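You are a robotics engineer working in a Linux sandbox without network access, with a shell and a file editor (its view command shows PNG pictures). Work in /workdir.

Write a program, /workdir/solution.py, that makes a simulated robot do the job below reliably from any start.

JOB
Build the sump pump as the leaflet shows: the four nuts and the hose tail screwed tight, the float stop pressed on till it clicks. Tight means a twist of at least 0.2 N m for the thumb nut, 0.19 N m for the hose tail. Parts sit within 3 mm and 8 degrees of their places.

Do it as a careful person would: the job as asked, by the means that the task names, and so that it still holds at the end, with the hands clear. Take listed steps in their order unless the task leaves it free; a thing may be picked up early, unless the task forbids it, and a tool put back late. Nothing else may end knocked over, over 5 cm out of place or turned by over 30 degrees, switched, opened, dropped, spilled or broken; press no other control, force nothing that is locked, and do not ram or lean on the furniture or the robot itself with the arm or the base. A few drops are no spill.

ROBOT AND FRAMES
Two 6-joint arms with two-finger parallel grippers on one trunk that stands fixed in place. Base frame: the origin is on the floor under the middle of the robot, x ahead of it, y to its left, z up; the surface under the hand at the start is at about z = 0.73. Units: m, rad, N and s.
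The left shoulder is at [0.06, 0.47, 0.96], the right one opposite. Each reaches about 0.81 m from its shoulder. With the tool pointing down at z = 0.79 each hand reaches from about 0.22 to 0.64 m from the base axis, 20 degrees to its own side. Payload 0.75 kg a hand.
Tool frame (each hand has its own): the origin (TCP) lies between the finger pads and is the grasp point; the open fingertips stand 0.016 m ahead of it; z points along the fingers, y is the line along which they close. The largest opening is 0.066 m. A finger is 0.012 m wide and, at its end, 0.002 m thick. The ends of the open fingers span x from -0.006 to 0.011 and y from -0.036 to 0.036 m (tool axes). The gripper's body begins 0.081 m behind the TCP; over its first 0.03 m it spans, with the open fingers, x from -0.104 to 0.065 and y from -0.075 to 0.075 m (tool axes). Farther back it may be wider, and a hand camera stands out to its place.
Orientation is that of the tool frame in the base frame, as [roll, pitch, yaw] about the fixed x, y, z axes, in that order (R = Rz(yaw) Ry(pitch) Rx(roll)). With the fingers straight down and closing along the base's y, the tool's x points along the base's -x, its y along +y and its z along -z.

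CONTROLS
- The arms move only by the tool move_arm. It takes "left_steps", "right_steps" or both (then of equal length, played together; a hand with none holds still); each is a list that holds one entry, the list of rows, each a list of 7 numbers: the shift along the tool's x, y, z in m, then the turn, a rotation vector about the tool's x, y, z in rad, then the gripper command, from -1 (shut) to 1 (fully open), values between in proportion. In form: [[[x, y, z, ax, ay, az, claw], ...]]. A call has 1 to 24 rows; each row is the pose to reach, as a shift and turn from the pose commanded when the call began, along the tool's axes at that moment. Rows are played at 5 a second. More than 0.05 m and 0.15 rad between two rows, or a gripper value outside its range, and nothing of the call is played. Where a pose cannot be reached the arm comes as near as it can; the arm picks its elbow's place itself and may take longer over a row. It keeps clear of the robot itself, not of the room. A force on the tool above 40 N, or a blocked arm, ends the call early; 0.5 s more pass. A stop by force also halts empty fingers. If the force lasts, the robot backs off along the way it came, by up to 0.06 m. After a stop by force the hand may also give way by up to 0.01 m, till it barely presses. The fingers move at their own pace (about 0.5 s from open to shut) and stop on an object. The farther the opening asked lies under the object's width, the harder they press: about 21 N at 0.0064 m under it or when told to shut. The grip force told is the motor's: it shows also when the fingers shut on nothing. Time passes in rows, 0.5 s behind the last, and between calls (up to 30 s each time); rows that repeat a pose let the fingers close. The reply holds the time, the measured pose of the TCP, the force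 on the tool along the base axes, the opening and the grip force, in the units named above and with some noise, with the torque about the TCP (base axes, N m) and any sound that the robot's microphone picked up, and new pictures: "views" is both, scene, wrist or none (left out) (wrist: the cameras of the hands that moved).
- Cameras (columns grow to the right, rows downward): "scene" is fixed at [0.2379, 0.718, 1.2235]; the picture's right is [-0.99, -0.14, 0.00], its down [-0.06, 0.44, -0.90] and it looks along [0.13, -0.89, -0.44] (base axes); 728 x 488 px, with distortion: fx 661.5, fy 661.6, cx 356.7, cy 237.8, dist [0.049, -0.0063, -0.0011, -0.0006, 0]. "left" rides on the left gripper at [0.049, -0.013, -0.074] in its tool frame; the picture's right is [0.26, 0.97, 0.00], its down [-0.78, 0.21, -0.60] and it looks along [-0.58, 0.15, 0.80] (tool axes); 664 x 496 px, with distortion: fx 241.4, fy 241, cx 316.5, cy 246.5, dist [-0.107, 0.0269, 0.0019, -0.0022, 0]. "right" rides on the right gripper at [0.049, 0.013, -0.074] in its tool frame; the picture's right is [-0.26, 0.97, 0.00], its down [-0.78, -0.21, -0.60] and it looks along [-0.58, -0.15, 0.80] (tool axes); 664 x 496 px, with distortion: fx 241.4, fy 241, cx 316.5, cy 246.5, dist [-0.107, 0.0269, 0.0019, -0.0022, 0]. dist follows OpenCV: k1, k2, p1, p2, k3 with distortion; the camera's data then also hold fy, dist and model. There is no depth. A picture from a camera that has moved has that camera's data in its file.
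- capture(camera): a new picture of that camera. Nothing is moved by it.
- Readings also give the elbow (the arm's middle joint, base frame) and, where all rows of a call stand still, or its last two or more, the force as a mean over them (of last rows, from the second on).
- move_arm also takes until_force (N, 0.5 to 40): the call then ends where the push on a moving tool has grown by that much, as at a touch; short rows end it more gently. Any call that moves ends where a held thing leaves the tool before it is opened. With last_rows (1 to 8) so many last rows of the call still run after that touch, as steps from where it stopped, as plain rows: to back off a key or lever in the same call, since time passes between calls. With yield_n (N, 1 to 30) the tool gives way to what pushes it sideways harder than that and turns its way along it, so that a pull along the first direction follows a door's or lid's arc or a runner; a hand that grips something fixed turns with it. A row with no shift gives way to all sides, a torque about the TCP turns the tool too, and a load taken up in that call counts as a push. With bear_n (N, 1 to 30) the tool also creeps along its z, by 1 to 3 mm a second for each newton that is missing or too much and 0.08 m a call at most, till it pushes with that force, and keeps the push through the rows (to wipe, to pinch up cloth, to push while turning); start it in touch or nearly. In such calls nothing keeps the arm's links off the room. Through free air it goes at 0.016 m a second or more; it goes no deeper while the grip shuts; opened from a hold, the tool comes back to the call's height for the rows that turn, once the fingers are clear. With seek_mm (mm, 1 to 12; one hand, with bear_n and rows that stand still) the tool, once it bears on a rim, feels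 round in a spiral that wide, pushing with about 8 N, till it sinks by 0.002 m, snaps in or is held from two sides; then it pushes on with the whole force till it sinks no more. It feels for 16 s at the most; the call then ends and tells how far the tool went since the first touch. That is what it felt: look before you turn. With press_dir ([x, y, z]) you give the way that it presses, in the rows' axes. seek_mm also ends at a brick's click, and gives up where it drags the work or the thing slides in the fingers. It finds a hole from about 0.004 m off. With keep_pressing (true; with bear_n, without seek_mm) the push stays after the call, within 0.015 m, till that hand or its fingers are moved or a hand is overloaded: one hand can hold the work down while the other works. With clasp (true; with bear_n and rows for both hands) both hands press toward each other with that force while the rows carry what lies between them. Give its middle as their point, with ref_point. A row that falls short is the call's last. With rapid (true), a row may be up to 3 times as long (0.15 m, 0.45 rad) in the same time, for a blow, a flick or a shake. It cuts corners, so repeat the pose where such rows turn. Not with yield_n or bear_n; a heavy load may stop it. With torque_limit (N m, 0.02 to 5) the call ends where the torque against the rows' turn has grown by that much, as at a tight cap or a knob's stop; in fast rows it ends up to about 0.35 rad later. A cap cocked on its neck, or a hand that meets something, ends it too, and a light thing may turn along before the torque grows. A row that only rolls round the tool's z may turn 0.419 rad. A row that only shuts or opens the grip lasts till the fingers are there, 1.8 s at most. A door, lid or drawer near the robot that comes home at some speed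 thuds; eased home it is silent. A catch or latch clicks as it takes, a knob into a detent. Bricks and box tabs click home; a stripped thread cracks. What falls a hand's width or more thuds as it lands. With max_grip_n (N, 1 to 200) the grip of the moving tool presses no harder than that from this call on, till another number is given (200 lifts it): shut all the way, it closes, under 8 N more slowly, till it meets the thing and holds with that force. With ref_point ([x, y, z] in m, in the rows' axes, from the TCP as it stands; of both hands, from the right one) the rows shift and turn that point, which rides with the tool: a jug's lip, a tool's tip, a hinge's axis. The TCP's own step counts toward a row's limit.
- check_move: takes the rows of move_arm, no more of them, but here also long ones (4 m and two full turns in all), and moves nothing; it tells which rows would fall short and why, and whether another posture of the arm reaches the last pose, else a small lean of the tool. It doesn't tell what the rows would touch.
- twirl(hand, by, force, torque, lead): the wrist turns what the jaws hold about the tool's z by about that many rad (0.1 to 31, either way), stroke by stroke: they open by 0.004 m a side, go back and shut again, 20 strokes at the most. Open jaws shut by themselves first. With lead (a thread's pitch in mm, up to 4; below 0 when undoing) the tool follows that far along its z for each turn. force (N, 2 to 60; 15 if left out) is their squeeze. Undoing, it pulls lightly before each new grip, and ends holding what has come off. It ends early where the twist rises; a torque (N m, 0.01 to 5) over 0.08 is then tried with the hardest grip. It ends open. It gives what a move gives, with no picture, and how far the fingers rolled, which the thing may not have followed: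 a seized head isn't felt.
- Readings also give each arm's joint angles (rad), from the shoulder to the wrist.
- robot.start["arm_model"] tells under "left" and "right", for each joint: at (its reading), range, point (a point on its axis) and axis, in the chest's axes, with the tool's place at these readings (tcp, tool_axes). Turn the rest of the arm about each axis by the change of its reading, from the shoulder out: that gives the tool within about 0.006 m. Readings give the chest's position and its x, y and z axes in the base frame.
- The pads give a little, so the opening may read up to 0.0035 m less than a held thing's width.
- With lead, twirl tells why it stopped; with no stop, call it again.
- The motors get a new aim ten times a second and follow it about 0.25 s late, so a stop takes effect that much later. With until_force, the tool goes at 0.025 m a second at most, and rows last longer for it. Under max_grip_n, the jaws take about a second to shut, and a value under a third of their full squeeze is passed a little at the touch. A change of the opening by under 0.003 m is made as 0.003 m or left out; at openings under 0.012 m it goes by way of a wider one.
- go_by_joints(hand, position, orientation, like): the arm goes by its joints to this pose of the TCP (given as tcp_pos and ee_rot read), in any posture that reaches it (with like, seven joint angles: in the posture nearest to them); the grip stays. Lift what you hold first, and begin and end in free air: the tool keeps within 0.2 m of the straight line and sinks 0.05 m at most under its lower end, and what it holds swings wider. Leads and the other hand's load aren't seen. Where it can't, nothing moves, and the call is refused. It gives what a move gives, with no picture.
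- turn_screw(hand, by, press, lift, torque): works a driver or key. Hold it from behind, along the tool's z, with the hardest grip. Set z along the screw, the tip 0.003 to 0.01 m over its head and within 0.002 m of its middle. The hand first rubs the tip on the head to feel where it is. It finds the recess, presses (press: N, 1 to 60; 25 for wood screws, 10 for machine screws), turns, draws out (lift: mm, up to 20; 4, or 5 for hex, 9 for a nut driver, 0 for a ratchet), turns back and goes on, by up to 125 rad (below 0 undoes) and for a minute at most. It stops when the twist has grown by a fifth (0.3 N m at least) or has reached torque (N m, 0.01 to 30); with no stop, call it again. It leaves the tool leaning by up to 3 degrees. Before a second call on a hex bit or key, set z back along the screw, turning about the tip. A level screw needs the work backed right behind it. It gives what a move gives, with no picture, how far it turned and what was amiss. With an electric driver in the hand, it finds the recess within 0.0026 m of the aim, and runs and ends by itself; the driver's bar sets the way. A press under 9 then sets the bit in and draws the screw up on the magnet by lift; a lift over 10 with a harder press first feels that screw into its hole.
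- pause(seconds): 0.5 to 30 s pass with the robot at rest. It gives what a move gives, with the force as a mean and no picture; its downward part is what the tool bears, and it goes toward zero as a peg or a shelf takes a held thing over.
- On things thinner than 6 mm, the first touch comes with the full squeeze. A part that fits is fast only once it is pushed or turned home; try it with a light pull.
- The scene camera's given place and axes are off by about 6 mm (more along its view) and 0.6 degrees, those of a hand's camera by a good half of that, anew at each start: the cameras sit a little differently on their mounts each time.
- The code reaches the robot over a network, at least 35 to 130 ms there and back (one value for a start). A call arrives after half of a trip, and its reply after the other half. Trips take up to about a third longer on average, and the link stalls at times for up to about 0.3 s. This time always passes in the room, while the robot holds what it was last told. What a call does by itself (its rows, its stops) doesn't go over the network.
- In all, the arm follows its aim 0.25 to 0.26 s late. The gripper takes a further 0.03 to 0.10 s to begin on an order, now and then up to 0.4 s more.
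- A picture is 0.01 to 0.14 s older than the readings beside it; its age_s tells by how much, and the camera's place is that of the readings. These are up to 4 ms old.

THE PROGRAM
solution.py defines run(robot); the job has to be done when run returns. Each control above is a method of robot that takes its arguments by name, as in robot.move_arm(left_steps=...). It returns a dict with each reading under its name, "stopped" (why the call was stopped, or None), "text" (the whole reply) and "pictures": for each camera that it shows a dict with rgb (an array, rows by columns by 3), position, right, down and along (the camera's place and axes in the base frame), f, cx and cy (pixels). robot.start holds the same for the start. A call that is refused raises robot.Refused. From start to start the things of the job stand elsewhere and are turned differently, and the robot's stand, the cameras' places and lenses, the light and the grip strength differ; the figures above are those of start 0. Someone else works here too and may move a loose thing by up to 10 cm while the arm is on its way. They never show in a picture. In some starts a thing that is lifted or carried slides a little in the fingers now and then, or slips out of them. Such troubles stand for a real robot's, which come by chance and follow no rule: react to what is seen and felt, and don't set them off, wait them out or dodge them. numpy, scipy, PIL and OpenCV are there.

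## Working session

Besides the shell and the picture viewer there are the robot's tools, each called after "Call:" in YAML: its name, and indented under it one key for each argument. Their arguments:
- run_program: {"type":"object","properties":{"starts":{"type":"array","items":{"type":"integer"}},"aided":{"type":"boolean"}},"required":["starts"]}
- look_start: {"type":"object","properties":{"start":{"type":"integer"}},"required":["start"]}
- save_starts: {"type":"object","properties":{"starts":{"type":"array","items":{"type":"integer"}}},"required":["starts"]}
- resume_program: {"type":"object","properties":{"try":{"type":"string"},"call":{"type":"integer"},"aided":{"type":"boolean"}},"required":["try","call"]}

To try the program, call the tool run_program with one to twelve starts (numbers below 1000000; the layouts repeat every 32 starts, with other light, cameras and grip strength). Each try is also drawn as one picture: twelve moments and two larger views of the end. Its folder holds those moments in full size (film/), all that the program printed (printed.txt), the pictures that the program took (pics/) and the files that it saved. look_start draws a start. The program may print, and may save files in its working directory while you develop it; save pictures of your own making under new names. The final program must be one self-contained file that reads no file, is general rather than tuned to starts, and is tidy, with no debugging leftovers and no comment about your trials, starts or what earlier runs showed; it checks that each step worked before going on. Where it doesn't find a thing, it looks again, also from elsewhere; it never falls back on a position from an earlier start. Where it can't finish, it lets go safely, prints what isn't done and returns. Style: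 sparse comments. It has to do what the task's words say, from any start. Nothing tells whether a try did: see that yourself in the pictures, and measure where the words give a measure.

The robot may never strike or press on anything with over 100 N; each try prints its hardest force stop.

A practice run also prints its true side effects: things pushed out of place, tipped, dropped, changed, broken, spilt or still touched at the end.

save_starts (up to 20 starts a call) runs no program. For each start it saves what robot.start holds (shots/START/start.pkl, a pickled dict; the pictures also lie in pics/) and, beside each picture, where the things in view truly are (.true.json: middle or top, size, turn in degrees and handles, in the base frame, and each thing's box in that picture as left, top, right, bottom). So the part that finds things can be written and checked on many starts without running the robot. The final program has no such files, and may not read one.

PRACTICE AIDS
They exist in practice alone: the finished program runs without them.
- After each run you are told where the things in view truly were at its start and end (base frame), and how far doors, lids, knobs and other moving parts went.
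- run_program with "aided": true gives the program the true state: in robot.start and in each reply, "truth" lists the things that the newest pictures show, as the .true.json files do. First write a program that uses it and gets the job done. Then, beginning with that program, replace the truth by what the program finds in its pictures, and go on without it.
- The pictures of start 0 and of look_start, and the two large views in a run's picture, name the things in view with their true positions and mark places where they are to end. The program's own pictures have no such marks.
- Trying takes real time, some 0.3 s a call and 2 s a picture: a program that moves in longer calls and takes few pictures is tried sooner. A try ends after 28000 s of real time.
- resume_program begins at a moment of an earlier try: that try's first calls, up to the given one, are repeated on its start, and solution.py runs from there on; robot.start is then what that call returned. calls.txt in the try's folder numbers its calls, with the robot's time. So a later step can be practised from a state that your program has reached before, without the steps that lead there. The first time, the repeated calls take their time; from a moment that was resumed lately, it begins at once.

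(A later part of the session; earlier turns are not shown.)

Call:
run_program:
  starts: [212,213,214,215,216,217,218,219,220,221,222,223]
  aided: false

```text
start 212: the program ran to its end; ended at 2104 s after 1426 calls; force stops 0; side effects: none; picture: runs/050_start212/film.png
truly, at the start (base frame, m): pump foot middle [0.442, 0.005, 0.794], turned 154.0 degrees; inlet screen middle [0.648, 0.1, 0.75], turned -90.0 degrees; ceramic shaft middle [0.648, 0.03, 0.779], turned -90.0 degrees; thrust bush middle [0.638, -0.14, 0.746], turned 51.0 degrees; pump casing middle [0.641, 0.314, 0.764], turned 89.0 degrees; impeller middle [0.439, -0.197, 0.764], turned -119.0 degrees; casing seal middle [0.643, -0.18, 0.754], turned -90.0 degrees; pump motor middle [0.613, -0.315, 0.781], turned -90.0 degrees; stud washer middle [0.503, 0.142, 0.751], turned -90.0 degrees; stud washer middle [0.503, 0.194, 0.751], turned -90.0 degrees; stud washer middle [0.448, 0.142, 0.751], turned -90.0 degrees; stud washer middle [0.448, 0.194, 0.751], turned -90.0 degrees; check valve middle [0.378, 0.166, 0.759], turned 110.0 degrees; switch float middle [0.355, -0.148, 0.753], turned 169.0 degrees; thumb nut middle [0.496, -0.371, 0.749], turned 176.0 degrees; thumb nut middle [0.422, -0.391, 0.749], turned 48.0 degrees
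truly, at the end (base frame, m): pump foot middle [0.428, 0.011, 0.793], turned 156.0 degrees; inlet screen middle [0.425, 0.013, 0.761], turned -54.0 degrees; pump casing middle [0.401, 0.023, 0.792], turned 156.0 degrees; pump motor middle [0.424, 0.013, 0.833], turned 156.0 degrees; stud washer middle [0.485, 0.036, 0.803], turned 19.0 degrees; switch float middle [0.513, -0.026, 0.781], turned 84.0 degrees; thumb nut middle [0.361, -0.011, 0.808], turned -100.0 degrees; thumb nut middle [0.4, 0.075, 0.809], turned -61.0 degrees; thumb nut middle [0.485, 0.037, 0.811], turned 3.0 degrees; hose tail middle [0.343, 0.048, 0.824], turned 3.0 degrees; float stop middle [0.512, -0.027, 0.846], turned -105.0 degrees
Fitted the ceramic shaft.
Fitted the inlet screen.
Fitted the thrust bush.
Fitted the pump casing.
Fitted the impeller.
Fitted the casing seal.
Fitted the pump motor.
Fitted the stud washer.
Fitted the stud washer.
Fitted the stud washer.
Fitted the stud washer.
Fitted the thumb nut, at 0.31 N m.
Trying again: the left arm: stopped in row 3 (left hand): the held thing left the tool; the commanded pose is now the measured one.
Fitted the thumb nut, at 0.32 N m.
Fitted the thumb nut, at 0.30 N m.
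Fitted the thumb nut, at 0.32 N m.
Fitted the check valve.
Fitted the hose tail, at 0.35 N m.
Fitted the switch float.
Fitted the float stop.
The pump is built.

start 213: the program ran to its end; ended at 2305 s after 1568 calls; force stops 0; side effects: none; picture: runs/050_start213/film.png
truly, at the start (base frame, m): pump foot middle [0.449, -0.088, 0.794], turned -91.0 degrees; inlet screen middle [0.529, 0.104, 0.75], turned 172.0 degrees; ceramic shaft middle [0.595, -0.034, 0.779], turned -91.0 degrees; thrust bush middle [0.539, -0.144, 0.746], turned -92.0 degrees; pump casing middle [0.572, 0.243, 0.764], turned -96.0 degrees; impeller middle [0.589, -0.154, 0.764], turned -91.0 degrees; casing seal middle [0.588, -0.244, 0.754], turned -91.0 degrees; pump motor middle [0.593, -0.408, 0.781], turned 133.0 degrees; stud washer middle [0.451, 0.079, 0.751], turned -91.0 degrees; stud washer middle [0.451, 0.131, 0.751], turned -91.0 degrees; stud washer middle [0.396, 0.08, 0.751], turned -91.0 degrees; stud washer middle [0.396, 0.132, 0.751], turned -91.0 degrees; check valve middle [0.332, 0.183, 0.759], turned 19.0 degrees; switch float middle [0.46, -0.262, 0.76], turned -118.0 degrees; thumb nut middle [0.398, -0.429, 0.749], turned -138.0 degrees; thumb nut middle [0.484, -0.341, 0.749], turned -173.0 degrees
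truly, at the end (base frame, m): pump foot middle [0.429, -0.105, 0.794], turned -92.0 degrees; inlet screen middle [0.429, -0.11, 0.762], turned 109.0 degrees; pump casing middle [0.428, -0.135, 0.794], turned -93.0 degrees; pump motor middle [0.43, -0.109, 0.835], turned -92.0 degrees; stud washer middle [0.384, -0.061, 0.803], turned -109.0 degrees; stud washer middle [0.38, -0.155, 0.803], turned -140.0 degrees; stud washer middle [0.474, -0.158, 0.803], turned -101.0 degrees; check valve middle [0.425, -0.197, 0.809], turned 96.0 degrees; switch float middle [0.433, -0.011, 0.78], turned -150.0 degrees; thumb nut middle [0.474, -0.159, 0.811], turned 169.0 degrees; thumb nut middle [0.384, -0.061, 0.811], turned -91.0 degrees; thumb nut middle [0.478, -0.065, 0.811], turned 1.0 degrees; thumb nut middle [0.38, -0.155, 0.811], turned -151.0 degrees; hose tail middle [0.425, -0.198, 0.828], turned -132.0 degrees; float stop middle [0.433, -0.012, 0.845], turned -86.0 degrees
Fitted the ceramic shaft.
Fitted the inlet screen.
Fitted the thrust bush.
Fitted the pump casing.
Trying again: the right arm: stopped in row 8 (right hand): the held thing left the tool; the commanded pose is now the measured one.
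Fitted the impeller.
Fitted the casing seal.
Fitted the pump motor.
Trying again: the stud washer does not go in.
Trying again: the stud washer does not go in.
Trying again: the stud washer does not go in.
Trying again: the stud washer does not go in.
Trying again: the stud washer does not go in.
Fitted the stud washer.
Fitted the stud washer.
Fitted the stud washer.
Fitted the stud washer.
Fitted the thumb nut, at 0.28 N m.
Fitted the thumb nut, at 0.24 N m.
Fitted the thumb nut, at 0.24 N m.
Trying again: the thumb nut fell off.
Trying again: the right arm: stopped in row 4 (right hand): the held thing left the tool; the commanded pose is now the measured one.
Fitted the thumb nut, at 0.25 N m.
Fitted the check valve.
Fitted the hose tail, at 0.29 N m.
Fitted the switch float.
Fitted the float stop.
The pump is built.

start 214: the program ran to its end; ended at 2246 s after 1578 calls; force stops 0; side effects: none; picture: runs/050_start214/film.png
truly, at the start (base frame, m): pump foot middle [0.404, -0.069, 0.794], turned -90.0 degrees; inlet screen middle [0.543, 0.11, 0.75], turned -124.0 degrees; ceramic shaft middle [0.549, -0.013, 0.779], turned -90.0 degrees; thrust bush middle [0.497, -0.14, 0.746], turned -22.0 degrees; pump casing middle [0.533, 0.255, 0.764], turned 83.0 degrees; impeller middle [0.282, -0.09, 0.764], turned 144.0 degrees; casing seal middle [0.544, -0.223, 0.754], turned -90.0 degrees; pump motor middle [0.465, -0.451, 0.781], turned 75.0 degrees; stud washer middle [0.403, 0.098, 0.751], turned -90.0 degrees; stud washer middle [0.403, 0.15, 0.751], turned -90.0 degrees; stud washer middle [0.348, 0.098, 0.751], turned -90.0 degrees; stud washer middle [0.348, 0.15, 0.751], turned -90.0 degrees; check valve middle [0.311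, 0.263, 0.759], turned -59.0 degrees; switch float middle [0.286, -0.227, 0.76], turned 27.0 degrees; thumb nut middle [0.295, -0.16, 0.749], turned 66.0 degrees; thumb nut middle [0.26, -0.304, 0.737], turned -144.0 degrees
truly, at the end (base frame, m): pump foot middle [0.397, -0.077, 0.794], turned -90.0 degrees; inlet screen middle [0.397, -0.082, 0.762], turned -155.0 degrees; pump casing middle [0.396, -0.106, 0.794], turned -90.0 degrees; pump motor middle [0.396, -0.082, 0.835], turned -90.0 degrees; stud washer middle [0.444, -0.129, 0.803], turned 45.0 degrees; stud washer middle [0.35, -0.128, 0.803], turned -163.0 degrees; switch float middle [0.398, 0.017, 0.78], turned 26.0 degrees; thumb nut middle [0.35, -0.034, 0.811], turned 93.0 degrees; thumb nut middle [0.35, -0.128, 0.811], turned -2.0 degrees; thumb nut middle [0.444, -0.035, 0.811], turned -150.0 degrees; thumb nut middle [0.444, -0.129, 0.811], turned -122.0 degrees; hose tail middle [0.396, -0.169, 0.828], turned 10.0 degrees; float stop middle [0.397, 0.016, 0.845], turned -129.0 degrees
Fitted the ceramic shaft.
Fitted the inlet screen.
Fitted the thrust bush.
Fitted the pump casing.
Fitted the impeller.
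Fitted the casing seal.
Fitted the pump motor.
Fitted the stud washer.
Fitted the stud washer.
Fitted the stud washer.
Fitted the stud washer.
Fitted the thumb nut, at 0.20 N m.
Fitted the thumb nut, at 0.23 N m.
Trying again: the right arm: stopped in row 5 (right hand): the held thing left the tool; the commanded pose is now the measured one.
Fitted the thumb nut, at 0.23 N m.
Fitted the thumb nut, at 0.21 N m.
Fitted the check valve.
Fitted the hose tail, at 0.24 N m.
Fitted the switch float.
Trying again: something is in the way of the fingers at the float stop.
Fitted the float stop.
The pump is built.

start 215: the program ran to its end; ended at 2065 s after 1416 calls; force stops 0; side effects: none; picture: runs/050_start215/film.png
truly, at the start (base frame, m): pump foot middle [0.46, -0.102, 0.794], turned 10.0 degrees; inlet screen middle [0.627, 0.102, 0.75], turned -17.0 degrees; ceramic shaft middle [0.648, 0.03, 0.779], turned -90.0 degrees; thrust bush middle [0.381, 0.105, 0.746], turned -31.0 degrees; pump casing middle [0.645, 0.303, 0.764], turned 129.0 degrees; impeller middle [0.659, -0.057, 0.764], turned 99.0 degrees; casing seal middle [0.643, -0.18, 0.754], turned -90.0 degrees; pump motor middle [0.63, -0.317, 0.781], turned 0.0 degrees; stud washer middle [0.503, 0.142, 0.751], turned -90.0 degrees; stud washer middle [0.503, 0.194, 0.751], turned -90.0 degrees; stud washer middle [0.448, 0.142, 0.751], turned -90.0 degrees; stud washer middle [0.448, 0.194, 0.751], turned -90.0 degrees; check valve middle [0.54, 0.132, 0.759], turned 47.0 degrees; switch float middle [0.355, -0.232, 0.753], turned -15.0 degrees; thumb nut middle [0.436, -0.444, 0.743], turned -178.0 degrees; thumb nut middle [0.418, -0.354, 0.749], turned -179.0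 degrees
truly, at the end (base frame, m): pump foot middle [0.451, -0.142, 0.793], turned 7.0 degrees; inlet screen middle [0.458, -0.142, 0.761], turned 6.0 degrees; pump casing middle [0.482, -0.139, 0.793], turned 7.0 degrees; pump motor middle [0.455, -0.141, 0.833], turned 7.0 degrees; stud washer middle [0.404, -0.101, 0.801], turned -127.0 degrees; stud washer middle [0.497, -0.089, 0.802], turned 1.0 degrees; stud washer middle [0.416, -0.194, 0.801], turned -20.0 degrees; stud washer middle [0.508, -0.181, 0.803], turned -100.0 degrees; check valve middle [0.543, -0.13, 0.809], turned -4.0 degrees; switch float middle [0.36, -0.153, 0.777], turned -128.0 degrees; thumb nut middle [0.509, -0.182, 0.811], turned 79.0 degrees; thumb nut middle [0.497, -0.089, 0.811], turned 51.0 degrees; thumb nut middle [0.403, -0.101, 0.809], turned -90.0 degrees; thumb nut middle [0.416, -0.194, 0.809], turned -12.0 degrees; hose tail middle [0.544, -0.13, 0.828], turned -95.0 degrees; float stop middle [0.358, -0.154, 0.842], turned -169.0 degrees
Fitted the ceramic shaft.
Fitted the inlet screen.
Fitted the thrust bush.
Fitted the pump casing.
Fitted the impeller.
Fitted the casing seal.
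Fitted the pump motor.
Fitted the stud washer.
Fitted the stud washer.
Fitted the stud washer.
Fitted the stud washer.
Fitted the thumb nut, at 0.29 N m.
Fitted the thumb nut, at 0.35 N m.
Fitted the thumb nut, at 0.35 N m.
Fitted the thumb nut, at 0.33 N m.
Fitted the check valve.
Fitted the hose tail, at 0.40 N m.
Fitted the switch float.
Fitted the float stop.
The pump is built.

start 216: the program ran to its end; ended at 2915 s after 2031 calls; force stops 0; side effects: none; picture: runs/050_start216/film.png
truly, at the start (base frame, m): pump foot middle [0.491, 0.035, 0.794], turned -91.0 degrees; inlet screen middle [0.637, 0.159, 0.75], turned -91.0 degrees; ceramic shaft middle [0.637, 0.089, 0.779], turned -91.0 degrees; thrust bush middle [0.353, -0.166, 0.738], turned -91.0 degrees; pump casing middle [0.65, 0.376, 0.764], turned -61.0 degrees; impeller middle [0.631, -0.031, 0.764], turned -91.0 degrees; casing seal middle [0.63, -0.121, 0.754], turned -91.0 degrees; pump motor middle [0.657, -0.29, 0.781], turned 50.0 degrees; stud washer middle [0.493, 0.202, 0.751], turned -91.0 degrees; stud washer middle [0.493, 0.254, 0.751], turned -91.0 degrees; stud washer middle [0.438, 0.203, 0.751], turned -91.0 degrees; stud washer middle [0.438, 0.255, 0.751], turned -91.0 degrees; check valve middle [0.372, 0.244, 0.759], turned -53.0 degrees; switch float middle [0.49, -0.18, 0.76], turned -90.0 degrees; thumb nut middle [0.487, -0.241, 0.749], turned -158.0 degrees; thumb nut middle [0.378, -0.088, 0.749], turned 12.0 degrees
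truly, at the end (base frame, m): pump foot middle [0.476, 0.021, 0.794], turned -91.0 degrees; inlet screen middle [0.476, 0.017, 0.762], turned -122.0 degrees; pump casing middle [0.475, -0.009, 0.794], turned -91.0 degrees; pump motor middle [0.477, 0.016, 0.835], turned -91.0 degrees; stud washer middle [0.428, -0.03, 0.803], turned 118.0 degrees; switch float middle [0.478, 0.114, 0.78], turned -137.0 degrees; thumb nut middle [0.524, 0.062, 0.811], turned -168.0 degrees; thumb nut middle [0.43, 0.064, 0.811], turned -31.0 degrees; thumb nut middle [0.428, -0.03, 0.811], turned 143.0 degrees; hose tail middle [0.474, -0.072, 0.828], turned 112.0 degrees; float stop middle [0.478, 0.114, 0.845], turned 44.0 degrees
Fitted the ceramic shaft.
Fitted the inlet screen.
Fitted the thrust bush.
Fitted the pump casing.
Fitted the impeller.
Fitted the casing seal.
Fitted the pump motor.
Trying again: the stud washer does not go in.
Trying again: the stud washer is not seen in the fingers.
Trying again: the fingers missed the stud washer.
Fitted the stud washer.
Fitted the stud washer.
Fitted the stud washer.
Fitted the stud washer.
Trying again: the thumb nut withstands only 0.20 N m.
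Trying again: the thumb nut withstands only 0.20 N m.
Fitted the thumb nut, at 0.22 N m.
Fitted the thumb nut, at 0.21 N m.
Fitted the thumb nut, at 0.21 N m.
Fitted the thumb nut, at 0.21 N m.
Trying again: the check valve is not where it was.
Fitted the check valve.
Fitted the hose tail, at 0.21 N m.
Fitted the switch float.
Fitted the float stop.
The pump is built.

start 217: the program ran to its end; ended at 1988 s after 1362 calls; force stops 0; side effects: none; picture: runs/050_start217/film.png
truly, at the start (base frame, m): pump foot middle [0.453, -0.125, 0.794], turned -90.0 degrees; inlet screen middle [0.598, 0.0, 0.75], turned -90.0 degrees; ceramic shaft middle [0.598, -0.07, 0.779], turned -90.0 degrees; thrust bush middle [0.626, -0.249, 0.746], turned 7.0 degrees; pump casing middle [0.558, 0.145, 0.764], turned -90.0 degrees; impeller middle [0.637, -0.389, 0.764], turned -95.0 degrees; casing seal middle [0.593, -0.28, 0.754], turned -90.0 degrees; pump motor middle [0.53, -0.403, 0.781], turned -180.0 degrees; stud washer middle [0.453, 0.042, 0.751], turned -90.0 degrees; stud washer middle [0.453, 0.094, 0.751], turned -90.0 degrees; stud washer middle [0.398, 0.042, 0.751], turned -90.0 degrees; stud washer middle [0.398, 0.094, 0.751], turned -90.0 degrees; check valve middle [0.468, 0.198, 0.759], turned 11.0 degrees; switch float middle [0.325, -0.447, 0.76], turned -34.0 degrees; thumb nut middle [0.52, -0.281, 0.749], turned 109.0 degrees; thumb nut middle [0.376, -0.356, 0.749], turned 53.0 degrees
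truly, at the end (base frame, m): pump foot middle [0.454, -0.125, 0.794], turned -90.0 degrees; inlet screen middle [0.454, -0.13, 0.762], turned -16.0 degrees; pump casing middle [0.454, -0.156, 0.794], turned -90.0 degrees; pump motor middle [0.455, -0.13, 0.835], turned -90.0 degrees; stud washer middle [0.407, -0.083, 0.803], turned -104.0 degrees; stud washer middle [0.407, -0.177, 0.803], turned -61.0 degrees; check valve middle [0.453, -0.219, 0.809], turned -97.0 degrees; thumb nut middle [0.407, -0.083, 0.811], turned 160.0 degrees; thumb nut middle [0.501, -0.178, 0.811], turned -66.0 degrees; thumb nut middle [0.407, -0.177, 0.811], turned 131.0 degrees; thumb nut middle [0.501, -0.084, 0.811], turned 24.0 degrees; hose tail middle [0.454, -0.219, 0.828], turned -47.0 degrees; float stop middle [0.454, -0.032, 0.845], turned -52.0 degrees
Fitted the ceramic shaft.
Fitted the inlet screen.
Fitted the thrust bush.
Fitted the pump casing.
Fitted the impeller.
Fitted the casing seal.
Fitted the pump motor.
Fitted the stud washer.
Trying again: the stud washer is not seen in the fingers.
Trying again: the stud washer has to be aimed anew.
Fitted the stud washer.
Trying again: the stud washer does not go in.
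Fitted the stud washer.
Fitted the stud washer.
Fitted the thumb nut, at 0.33 N m.
Fitted the thumb nut, at 0.33 N m.
Fitted the thumb nut, at 0.28 N m.
Fitted the thumb nut, at 0.28 N m.
Trying again: the check valve does not go in.
Fitted the check valve.
Fitted the hose tail, at 0.32 N m.
Fitted the switch float.
Fitted the float stop.
The pump is built.

start 218: the program ran to its end; ended at 2566 s after 1883 calls; force stops 0; side effects: none; picture: runs/050_start218/film.png
truly, at the start (base frame, m): pump foot middle [0.434, 0.013, 0.794], turned -93.0 degrees; inlet screen middle [0.586, 0.129, 0.75], turned -93.0 degrees; ceramic shaft middle [0.582, 0.059, 0.779], turned -93.0 degrees; thrust bush middle [0.336, 0.06, 0.746], turned 45.0 degrees; pump casing middle [0.577, 0.337, 0.764], turned 3.0 degrees; impeller middle [0.542, 0.003, 0.764], turned -166.0 degrees; casing seal middle [0.564, -0.15, 0.754], turned -93.0 degrees; pump motor middle [0.489, -0.26, 0.781], turned 160.0 degrees; stud washer middle [0.443, 0.18, 0.751], turned -93.0 degrees; stud washer middle [0.447, 0.232, 0.751], turned -93.0 degrees; stud washer middle [0.389, 0.183, 0.751], turned -93.0 degrees; stud washer middle [0.392, 0.235, 0.751], turned -93.0 degrees; check valve middle [0.567, 0.202, 0.759], turned 103.0 degrees; switch float middle [0.351, -0.374, 0.76], turned 105.0 degrees; thumb nut middle [0.326, -0.117, 0.749], turned 108.0 degrees; thumb nut middle [0.322, -0.236, 0.749], turned 171.0 degrees
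truly, at the end (base frame, m): pump foot middle [0.436, 0.013, 0.794], turned -95.0 degrees; pump casing middle [0.432, -0.018, 0.794], turned -95.0 degrees; pump motor middle [0.436, 0.008, 0.835], turned -95.0 degrees; switch float middle [0.443, 0.105, 0.78], turned 130.0 degrees; thumb nut middle [0.486, 0.05, 0.811], turned 80.0 degrees; thumb nut middle [0.384, -0.035, 0.811], turned -55.0 degrees; thumb nut middle [0.392, 0.059, 0.811], turned -53.0 degrees; thumb nut middle [0.478, -0.043, 0.811], turned 90.0 degrees; hose tail middle [0.427, -0.081, 0.828], turned 112.0 degrees; float stop middle [0.444, 0.105, 0.845], turned -112.0 degrees
Fitted the ceramic shaft.
Fitted the inlet screen.
Fitted the thrust bush.
Fitted the pump casing.
Fitted the impeller.
Fitted the casing seal.
Fitted the pump motor.
Fitted the stud washer.
Fitted the stud washer.
Fitted the stud washer.
Fitted the stud washer.
Trying again: the thumb nut withstands only 0.18 N m.
Fitted the thumb nut, at 0.21 N m.
Trying again: the thumb nut withstands only 0.19 N m.
Trying again: the thumb nut withstands only 0.19 N m.
Fitted the thumb nut, at 0.20 N m.
Fitted the thumb nut, at 0.22 N m.
Fitted the thumb nut, at 0.21 N m.
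Fitted the check valve.
Fitted the hose tail, at 0.24 N m.
Fitted the switch float.
Fitted the float stop.
Not done: thumb nut (not proven tight)

start 219: the program ran to its end; ended at 2278 s after 1628 calls; force stops 0; side effects: none; picture: runs/050_start219/film.png
truly, at the start (base frame, m): pump foot middle [0.386, 0.036, 0.793], turned -175.0 degrees; inlet screen middle [0.597, 0.106, 0.75], turned -90.0 degrees; ceramic shaft middle [0.597, 0.036, 0.779], turned -90.0 degrees; thrust bush middle [0.507, -0.124, 0.746], turned -112.0 degrees; pump casing middle [0.497, 0.37, 0.764], turned -92.0 degrees; impeller middle [0.431, -0.087, 0.764], turned -180.0 degrees; casing seal middle [0.592, -0.174, 0.754], turned -90.0 degrees; pump motor middle [0.495, -0.432, 0.78], turned 41.0 degrees; stud washer middle [0.452, 0.149, 0.751], turned -90.0 degrees; stud washer middle [0.452, 0.201, 0.751], turned -90.0 degrees; stud washer middle [0.397, 0.149, 0.751], turned -90.0 degrees; stud washer middle [0.397, 0.201, 0.751], turned -90.0 degrees; check valve middle [0.349, 0.158, 0.759], turned 0.0 degrees; switch float middle [0.521, -0.177, 0.76], turned -21.0 degrees; thumb nut middle [0.651, -0.32, 0.739], turned -9.0 degrees; thumb nut middle [0.307, -0.204, 0.743], turned 94.0 degrees
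truly, at the end (base frame, m): pump foot middle [0.385, 0.034, 0.793], turned -178.0 degrees; pump casing middle [0.355, 0.032, 0.792], turned -178.0 degrees; pump motor middle [0.38, 0.033, 0.833], turned -178.0 degrees; stud washer middle [0.335, -0.016, 0.8], turned -179.0 degrees; thumb nut middle [0.331, 0.079, 0.809], turned -27.0 degrees; thumb nut middle [0.334, -0.015, 0.809], turned 105.0 degrees; hose tail middle [0.292, 0.029, 0.825], turned -9.0 degrees
Fitted the ceramic shaft.
Trying again: the inlet screen is not where it was.
Fitted the inlet screen.
Fitted the thrust bush.
Fitted the pump casing.
Fitted the impeller.
Fitted the casing seal.
Fitted the pump motor.
Fitted the stud washer.
Fitted the stud washer.
Fitted the stud washer.
Fitted the stud washer.
Fitted the thumb nut, at 0.23 N m.
Fitted the thumb nut, at 0.22 N m.
Trying again: the thumb nut is not screwed home.
Fitted the thumb nut, at 0.23 N m.
Fitted the thumb nut, at 0.24 N m.
Fitted the check valve.
Fitted the hose tail, at 0.25 N m.
Fitted the switch float.
Fitted the float stop.
The pump is built.

start 220: the program ran to its end; ended at 2007 s after 1255 calls; force stops 0; side effects: none; picture: runs/050_start220/film.png
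truly, at the start (base frame, m): pump foot middle [0.384, -0.145, 0.794], turned 123.0 degrees; inlet screen middle [0.583, -0.018, 0.75], turned -88.0 degrees; ceramic shaft middle [0.585, -0.088, 0.779], turned -88.0 degrees; thrust bush middle [0.397, -0.352, 0.746], turned 163.0 degrees; pump casing middle [0.539, 0.125, 0.764], turned -88.0 degrees; impeller middle [0.584, -0.208, 0.764], turned -88.0 degrees; casing seal middle [0.587, -0.298, 0.754], turned -88.0 degrees; pump motor middle [0.561, -0.434, 0.781], turned -88.0 degrees; stud washer middle [0.437, 0.019, 0.751], turned -88.0 degrees; stud washer middle [0.435, 0.071, 0.751], turned -88.0 degrees; stud washer middle [0.382, 0.017, 0.751], turned -88.0 degrees; stud washer middle [0.38, 0.069, 0.751], turned -88.0 degrees; check valve middle [0.446, 0.211, 0.759], turned -163.0 degrees; switch float middle [0.321, -0.33, 0.76], turned -73.0 degrees; thumb nut middle [0.444, -0.355, 0.749], turned 55.0 degrees; thumb nut middle [0.335, -0.396, 0.749], turned 8.0 degrees
truly, at the end (base frame, m): pump foot middle [0.386, -0.142, 0.794], turned 120.0 degrees; inlet screen middle [0.385, -0.137, 0.762], turned 166.0 degrees; pump casing middle [0.372, -0.117, 0.794], turned 120.0 degrees; pump motor middle [0.385, -0.138, 0.835], turned 120.0 degrees; stud washer middle [0.448, -0.155, 0.803], turned -28.0 degrees; stud washer middle [0.401, -0.074, 0.803], turned -103.0 degrees; stud washer middle [0.368, -0.202, 0.803], turned -105.0 degrees; switch float middle [0.434, -0.222, 0.78], turned -103.0 degrees; thumb nut middle [0.32, -0.121, 0.811], turned 164.0 degrees; thumb nut middle [0.367, -0.202, 0.811], turned 53.0 degrees; thumb nut middle [0.401, -0.074, 0.811], turned 86.0 degrees; thumb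 nut middle [0.448, -0.155, 0.811], turned 90.0 degrees; hose tail middle [0.34, -0.063, 0.828], turned -82.0 degrees; float stop middle [0.433, -0.223, 0.845], turned 166.0 degrees; sump pump board middle [0.473, -0.152, 0.742], turned -88.0 degrees
Fitted the ceramic shaft.
Fitted the inlet screen.
Fitted the thrust bush.
Fitted the pump casing.
Fitted the impeller.
Fitted the casing seal.
Fitted the pump motor.
Fitted the stud washer.
Fitted the stud washer.
Fitted the stud washer.
Fitted the stud washer.
Fitted the thumb nut, at 0.28 N m.
Fitted the thumb nut, at 0.25 N m.
Fitted the thumb nut, at 0.28 N m.
Fitted the thumb nut, at 0.24 N m.
Fitted the check valve.
Fitted the hose tail, at 0.29 N m.
Fitted the switch float.
Fitted the float stop.
The pump is built.

start 221: the program ran to its end; ended at 2210 s after 1480 calls; force stops 0; side effects: none; picture: runs/050_start221/film.png
truly, at the start (base frame, m): pump foot middle [0.403, -0.09, 0.794], turned -90.0 degrees; inlet screen middle [0.528, 0.026, 0.75], turned -176.0 degrees; ceramic shaft middle [0.548, -0.034, 0.779], turned -90.0 degrees; thrust bush middle [0.286, 0.053, 0.746], turned -123.0 degrees; pump casing middle [0.528, 0.232, 0.764], turned -19.0 degrees; impeller middle [0.287, -0.107, 0.764], turned -173.0 degrees; casing seal middle [0.544, -0.244, 0.754], turned -90.0 degrees; pump motor middle [0.514, -0.38, 0.781], turned -90.0 degrees; stud washer middle [0.402, 0.077, 0.751], turned -90.0 degrees; stud washer middle [0.402, 0.129, 0.751], turned -90.0 degrees; stud washer middle [0.347, 0.077, 0.751], turned -90.0 degrees; stud washer middle [0.347, 0.129, 0.751], turned -90.0 degrees; check valve middle [0.236, 0.227, 0.737], turned 82.0 degrees; switch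 float middle [0.444, -0.249, 0.76], turned -110.0 degrees; thumb nut middle [0.606, -0.36, 0.739], turned 23.0 degrees; thumb nut middle [0.263, -0.018, 0.739], turned 144.0 degrees
truly, at the end (base frame, m): pump foot middle [0.404, -0.091, 0.794], turned -91.0 degrees; inlet screen middle [0.404, -0.097, 0.762], turned 169.0 degrees; pump casing middle [0.404, -0.122, 0.794], turned -91.0 degrees; pump motor middle [0.404, -0.096, 0.835], turned -90.0 degrees; stud washer middle [0.357, -0.049, 0.803], turned -104.0 degrees; stud washer middle [0.45, -0.144, 0.803], turned -1.0 degrees; stud washer middle [0.356, -0.142, 0.803], turned -60.0 degrees; switch float middle [0.405, 0.002, 0.78], turned -141.0 degrees; thumb nut middle [0.356, -0.143, 0.811], turned -41.0 degrees; thumb nut middle [0.451, -0.05, 0.811], turned -134.0 degrees; thumb nut middle [0.45, -0.144, 0.811], turned -41.0 degrees; thumb nut middle [0.357, -0.049, 0.811], turned 162.0 degrees; hose tail middle [0.403, -0.185, 0.828], turned -122.0 degrees; float stop middle [0.404, 0.002, 0.845], turned -155.0 degrees
Fitted the ceramic shaft.
Fitted the inlet screen.
Fitted the thrust bush.
Fitted the pump casing.
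Fitted the impeller.
Fitted the casing seal.
Fitted the pump motor.
Fitted the stud washer.
Fitted the stud washer.
Fitted the stud washer.
Fitted the stud washer.
Fitted the thumb nut, at 0.24 N m.
Fitted the thumb nut, at 0.21 N m.
Fitted the thumb nut, at 0.22 N m.
Fitted the thumb nut, at 0.20 N m.
Fitted the check valve.
Fitted the hose tail, at 0.25 N m.
Fitted the switch float.
Fitted the float stop.
The pump is built.

start 222: the program ran to its end; ended at 1931 s after 1267 calls; force stops 0; side effects: none; picture: runs/050_start222/film.png
truly, at the start (base frame, m): pump foot middle [0.399, -0.117, 0.794], turned -91.0 degrees; inlet screen middle [0.548, -0.196, 0.75], turned 103.0 degrees; ceramic shaft middle [0.545, -0.064, 0.779], turned -91.0 degrees; thrust bush middle [0.487, 0.037, 0.746], turned -167.0 degrees; pump casing middle [0.486, 0.223, 0.764], turned 70.0 degrees; impeller middle [0.273, -0.097, 0.764], turned -175.0 degrees; casing seal middle [0.537, -0.274, 0.754], turned -91.0 degrees; pump motor middle [0.505, -0.408, 0.781], turned -91.0 degrees; stud washer middle [0.402, 0.05, 0.751], turned -91.0 degrees; stud washer middle [0.403, 0.102, 0.751], turned -91.0 degrees; stud washer middle [0.347, 0.051, 0.751], turned -91.0 degrees; stud washer middle [0.348, 0.103, 0.751], turned -91.0 degrees; check valve middle [0.231, 0.071, 0.737], turned 53.0 degrees; switch float middle [0.364, -0.481, 0.76], turned 4.0 degrees; thumb nut middle [0.441, -0.298, 0.749], turned 162.0 degrees; thumb nut middle [0.41, -0.415, 0.749], turned -65.0 degrees
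truly, at the end (base frame, m): pump foot middle [0.4, -0.118, 0.794], turned -93.0 degrees; inlet screen middle [0.4, -0.122, 0.762], turned 99.0 degrees; pump casing middle [0.399, -0.148, 0.794], turned -93.0 degrees; pump motor middle [0.4, -0.122, 0.835], turned -93.0 degrees; stud washer middle [0.351, -0.168, 0.803], turned -48.0 degrees; stud washer middle [0.445, -0.172, 0.803], turned 56.0 degrees; check valve middle [0.397, -0.211, 0.809], turned 166.0 degrees; switch float middle [0.403, -0.025, 0.78], turned 31.0 degrees; thumb nut middle [0.449, -0.078, 0.811], turned 165.0 degrees; thumb nut middle [0.445, -0.172, 0.811], turned -104.0 degrees; thumb nut middle [0.355, -0.074, 0.811], turned -146.0 degrees; thumb nut middle [0.351, -0.168, 0.811], turned -144.0 degrees; hose tail middle [0.396, -0.211, 0.828], turned 63.0 degrees; float stop middle [0.404, -0.025, 0.845], turned 86.0 degrees; sump pump board middle [0.429, -0.122, 0.742], turned -91.0 degrees
Fitted the ceramic shaft.
Fitted the inlet screen.
Fitted the thrust bush.
Fitted the pump casing.
Fitted the impeller.
Fitted the casing seal.
Fitted the pump motor.
Fitted the stud washer.
Fitted the stud washer.
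Fitted the stud washer.
Fitted the stud washer.
Fitted the thumb nut, at 0.28 N m.
Fitted the thumb nut, at 0.29 N m.
Fitted the thumb nut, at 0.25 N m.
Fitted the thumb nut, at 0.25 N m.
Fitted the check valve.
Fitted the hose tail, at 0.29 N m.
Fitted the switch float.
Fitted the float stop.
The pump is built.

start 223: the program ran to its end; ended at 2476 s after 1707 calls; force stops 0; side effects: none; picture: runs/050_start223/film.png
truly, at the start (base frame, m): pump foot middle [0.493, -0.087, 0.794], turned -89.0 degrees; inlet screen middle [0.362, 0.017, 0.75], turned 108.0 degrees; ceramic shaft middle [0.637, -0.029, 0.779], turned -89.0 degrees; thrust bush middle [0.594, 0.135, 0.746], turned 73.0 degrees; pump casing middle [0.649, 0.261, 0.764], turned 110.0 degrees; impeller middle [0.442, -0.253, 0.764], turned -125.0 degrees; casing seal middle [0.636, -0.239, 0.754], turned -89.0 degrees; pump motor middle [0.603, -0.358, 0.781], turned -9.0 degrees; stud washer middle [0.49, 0.08, 0.751], turned -89.0 degrees; stud washer middle [0.489, 0.132, 0.751], turned -89.0 degrees; stud washer middle [0.435, 0.079, 0.751], turned -89.0 degrees; stud washer middle [0.434, 0.131, 0.751], turned -89.0 degrees; check valve middle [0.373, 0.251, 0.759], turned 114.0 degrees; switch float middle [0.376, -0.111, 0.76], turned -64.0 degrees; thumb nut middle [0.658, -0.122, 0.749], turned -155.0 degrees; thumb nut middle [0.596, -0.122, 0.749], turned 85.0 degrees
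truly, at the end (base frame, m): pump foot middle [0.458, -0.112, 0.794], turned -104.0 degrees; inlet screen middle [0.457, -0.117, 0.762], turned 79.0 degrees; pump casing middle [0.451, -0.142, 0.794], turned -104.0 degrees; pump motor middle [0.458, -0.116, 0.835], turned -104.0 degrees; stud washer middle [0.422, -0.06, 0.803], turned -73.0 degrees; stud washer middle [0.514, -0.083, 0.803], turned 180.0 degrees; stud washer middle [0.492, -0.173, 0.803], turned -102.0 degrees; stud washer middle [0.4, -0.151, 0.803], turned -163.0 degrees; check valve middle [0.436, -0.203, 0.809], turned 40.0 degrees; thumb nut middle [0.4, -0.151, 0.811], turned 110.0 degrees; thumb nut middle [0.514, -0.082, 0.811], turned 45.0 degrees; thumb nut middle [0.423, -0.06, 0.811], turned -38.0 degrees; thumb nut middle [0.491, -0.174, 0.811], turned -69.0 degrees; hose tail middle [0.436, -0.203, 0.828], turned 87.0 degrees
Fitted the ceramic shaft.
Fitted the inlet screen.
Fitted the thrust bush.
Fitted the pump casing.
Fitted the impeller.
Fitted the casing seal.
Fitted the pump motor.
Fitted the stud washer.
Fitted the stud washer.
Fitted the stud washer.
Fitted the stud washer.
Fitted the thumb nut, at 0.24 N m.
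Fitted the thumb nut, at 0.21 N m.
Fitted the thumb nut, at 0.21 N m.
Fitted the thumb nut, at 0.22 N m.
Fitted the check valve.
Fitted the hose tail, at 0.26 N m.
Trying again: the switch float is not where it was.
Fitted the switch float.
Fitted the float stop.
The pump is built.
```

```bash
cd /workdir; ls; ls runs | tail -15; cat /tmp/dry1.txt | tail -30; pgrep -af dry.py; cmp final.py solution.py; wc solution.py
```

```text
dev
final.py
old
pics
runs
shots
solution.py
src
start0
tools_truth.py
048_start210
048_start211
049_start15
050_start212
050_start213
050_start214
050_start215
050_start216
050_start217
050_start218
050_start219
050_start220
050_start221
050_start222
050_start223
047_start184 152 stud washer ok R_motor R_washer R_nut R_float 39s
047_start184 184 impeller ok bush40 R_motor R_washer R_nut R_float 39s
044_start121 89 hose tail ok R_valve 30s
044_start121 121 impeller ok R_valve 27s
044_start121 153 ceramic shaft ok R_valve 32s
044_start121 185 stud washer ok R_washer R_valve 58s
044_start122 90 switch float ok R_washer R_float 47s
044_start122 122 thumb nut ok R_washer R_float 43s
044_start122 154 inlet screen ok R_washer R_float 42s
044_start122 186 stud washer ok R_washer R_nut R_float 52s
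047_start187 91 casing seal ok R_nut nut54 R_float 46s
047_start187 123 check valve ok R_nut nut54 44s
047_start187 155 stud washer ok R_nut nut54 56s
047_start187 187 stud washer ok R_nut nut54 R_float 56s
045_start124 92 stud washer ok washer24 44s
045_start124 124 thrust bush ok  26s
045_start124 156 thumb nut ok  25s
045_start124 188 stud washer ok  31s
041_start61 93 thrust bush ok R_tail R_valve 39s
041_start61 125 stud washer ok R_washer R_valve 55s
041_start61 157 float stop ok R_tail R_valve 53s
041_start61 189 ceramic shaft ok R_tail R_valve R_tail 52s
043_start94 94 stud washer ok R_casing 49s
043_start94 126 stud washer ok R_casing 36s
043_start94 158 float stop ok R_casing 38s
043_start94 190 thrust bush ok R_casing 39s
047_start191 95 thumb nut ok R_casing R_nut R_valve R_tail 28s
047_start191 127 thumb nut ok R_casing R_nut R_valve R_tail 30s
047_start191 159 thumb nut ok R_bush R_casing R_nut R_valve R_tail 36s
047_start191 191 stud washer ok R_casing washer36 R_nut R_valve R_tail 49s
  2389  16381 122768 solution.py
```

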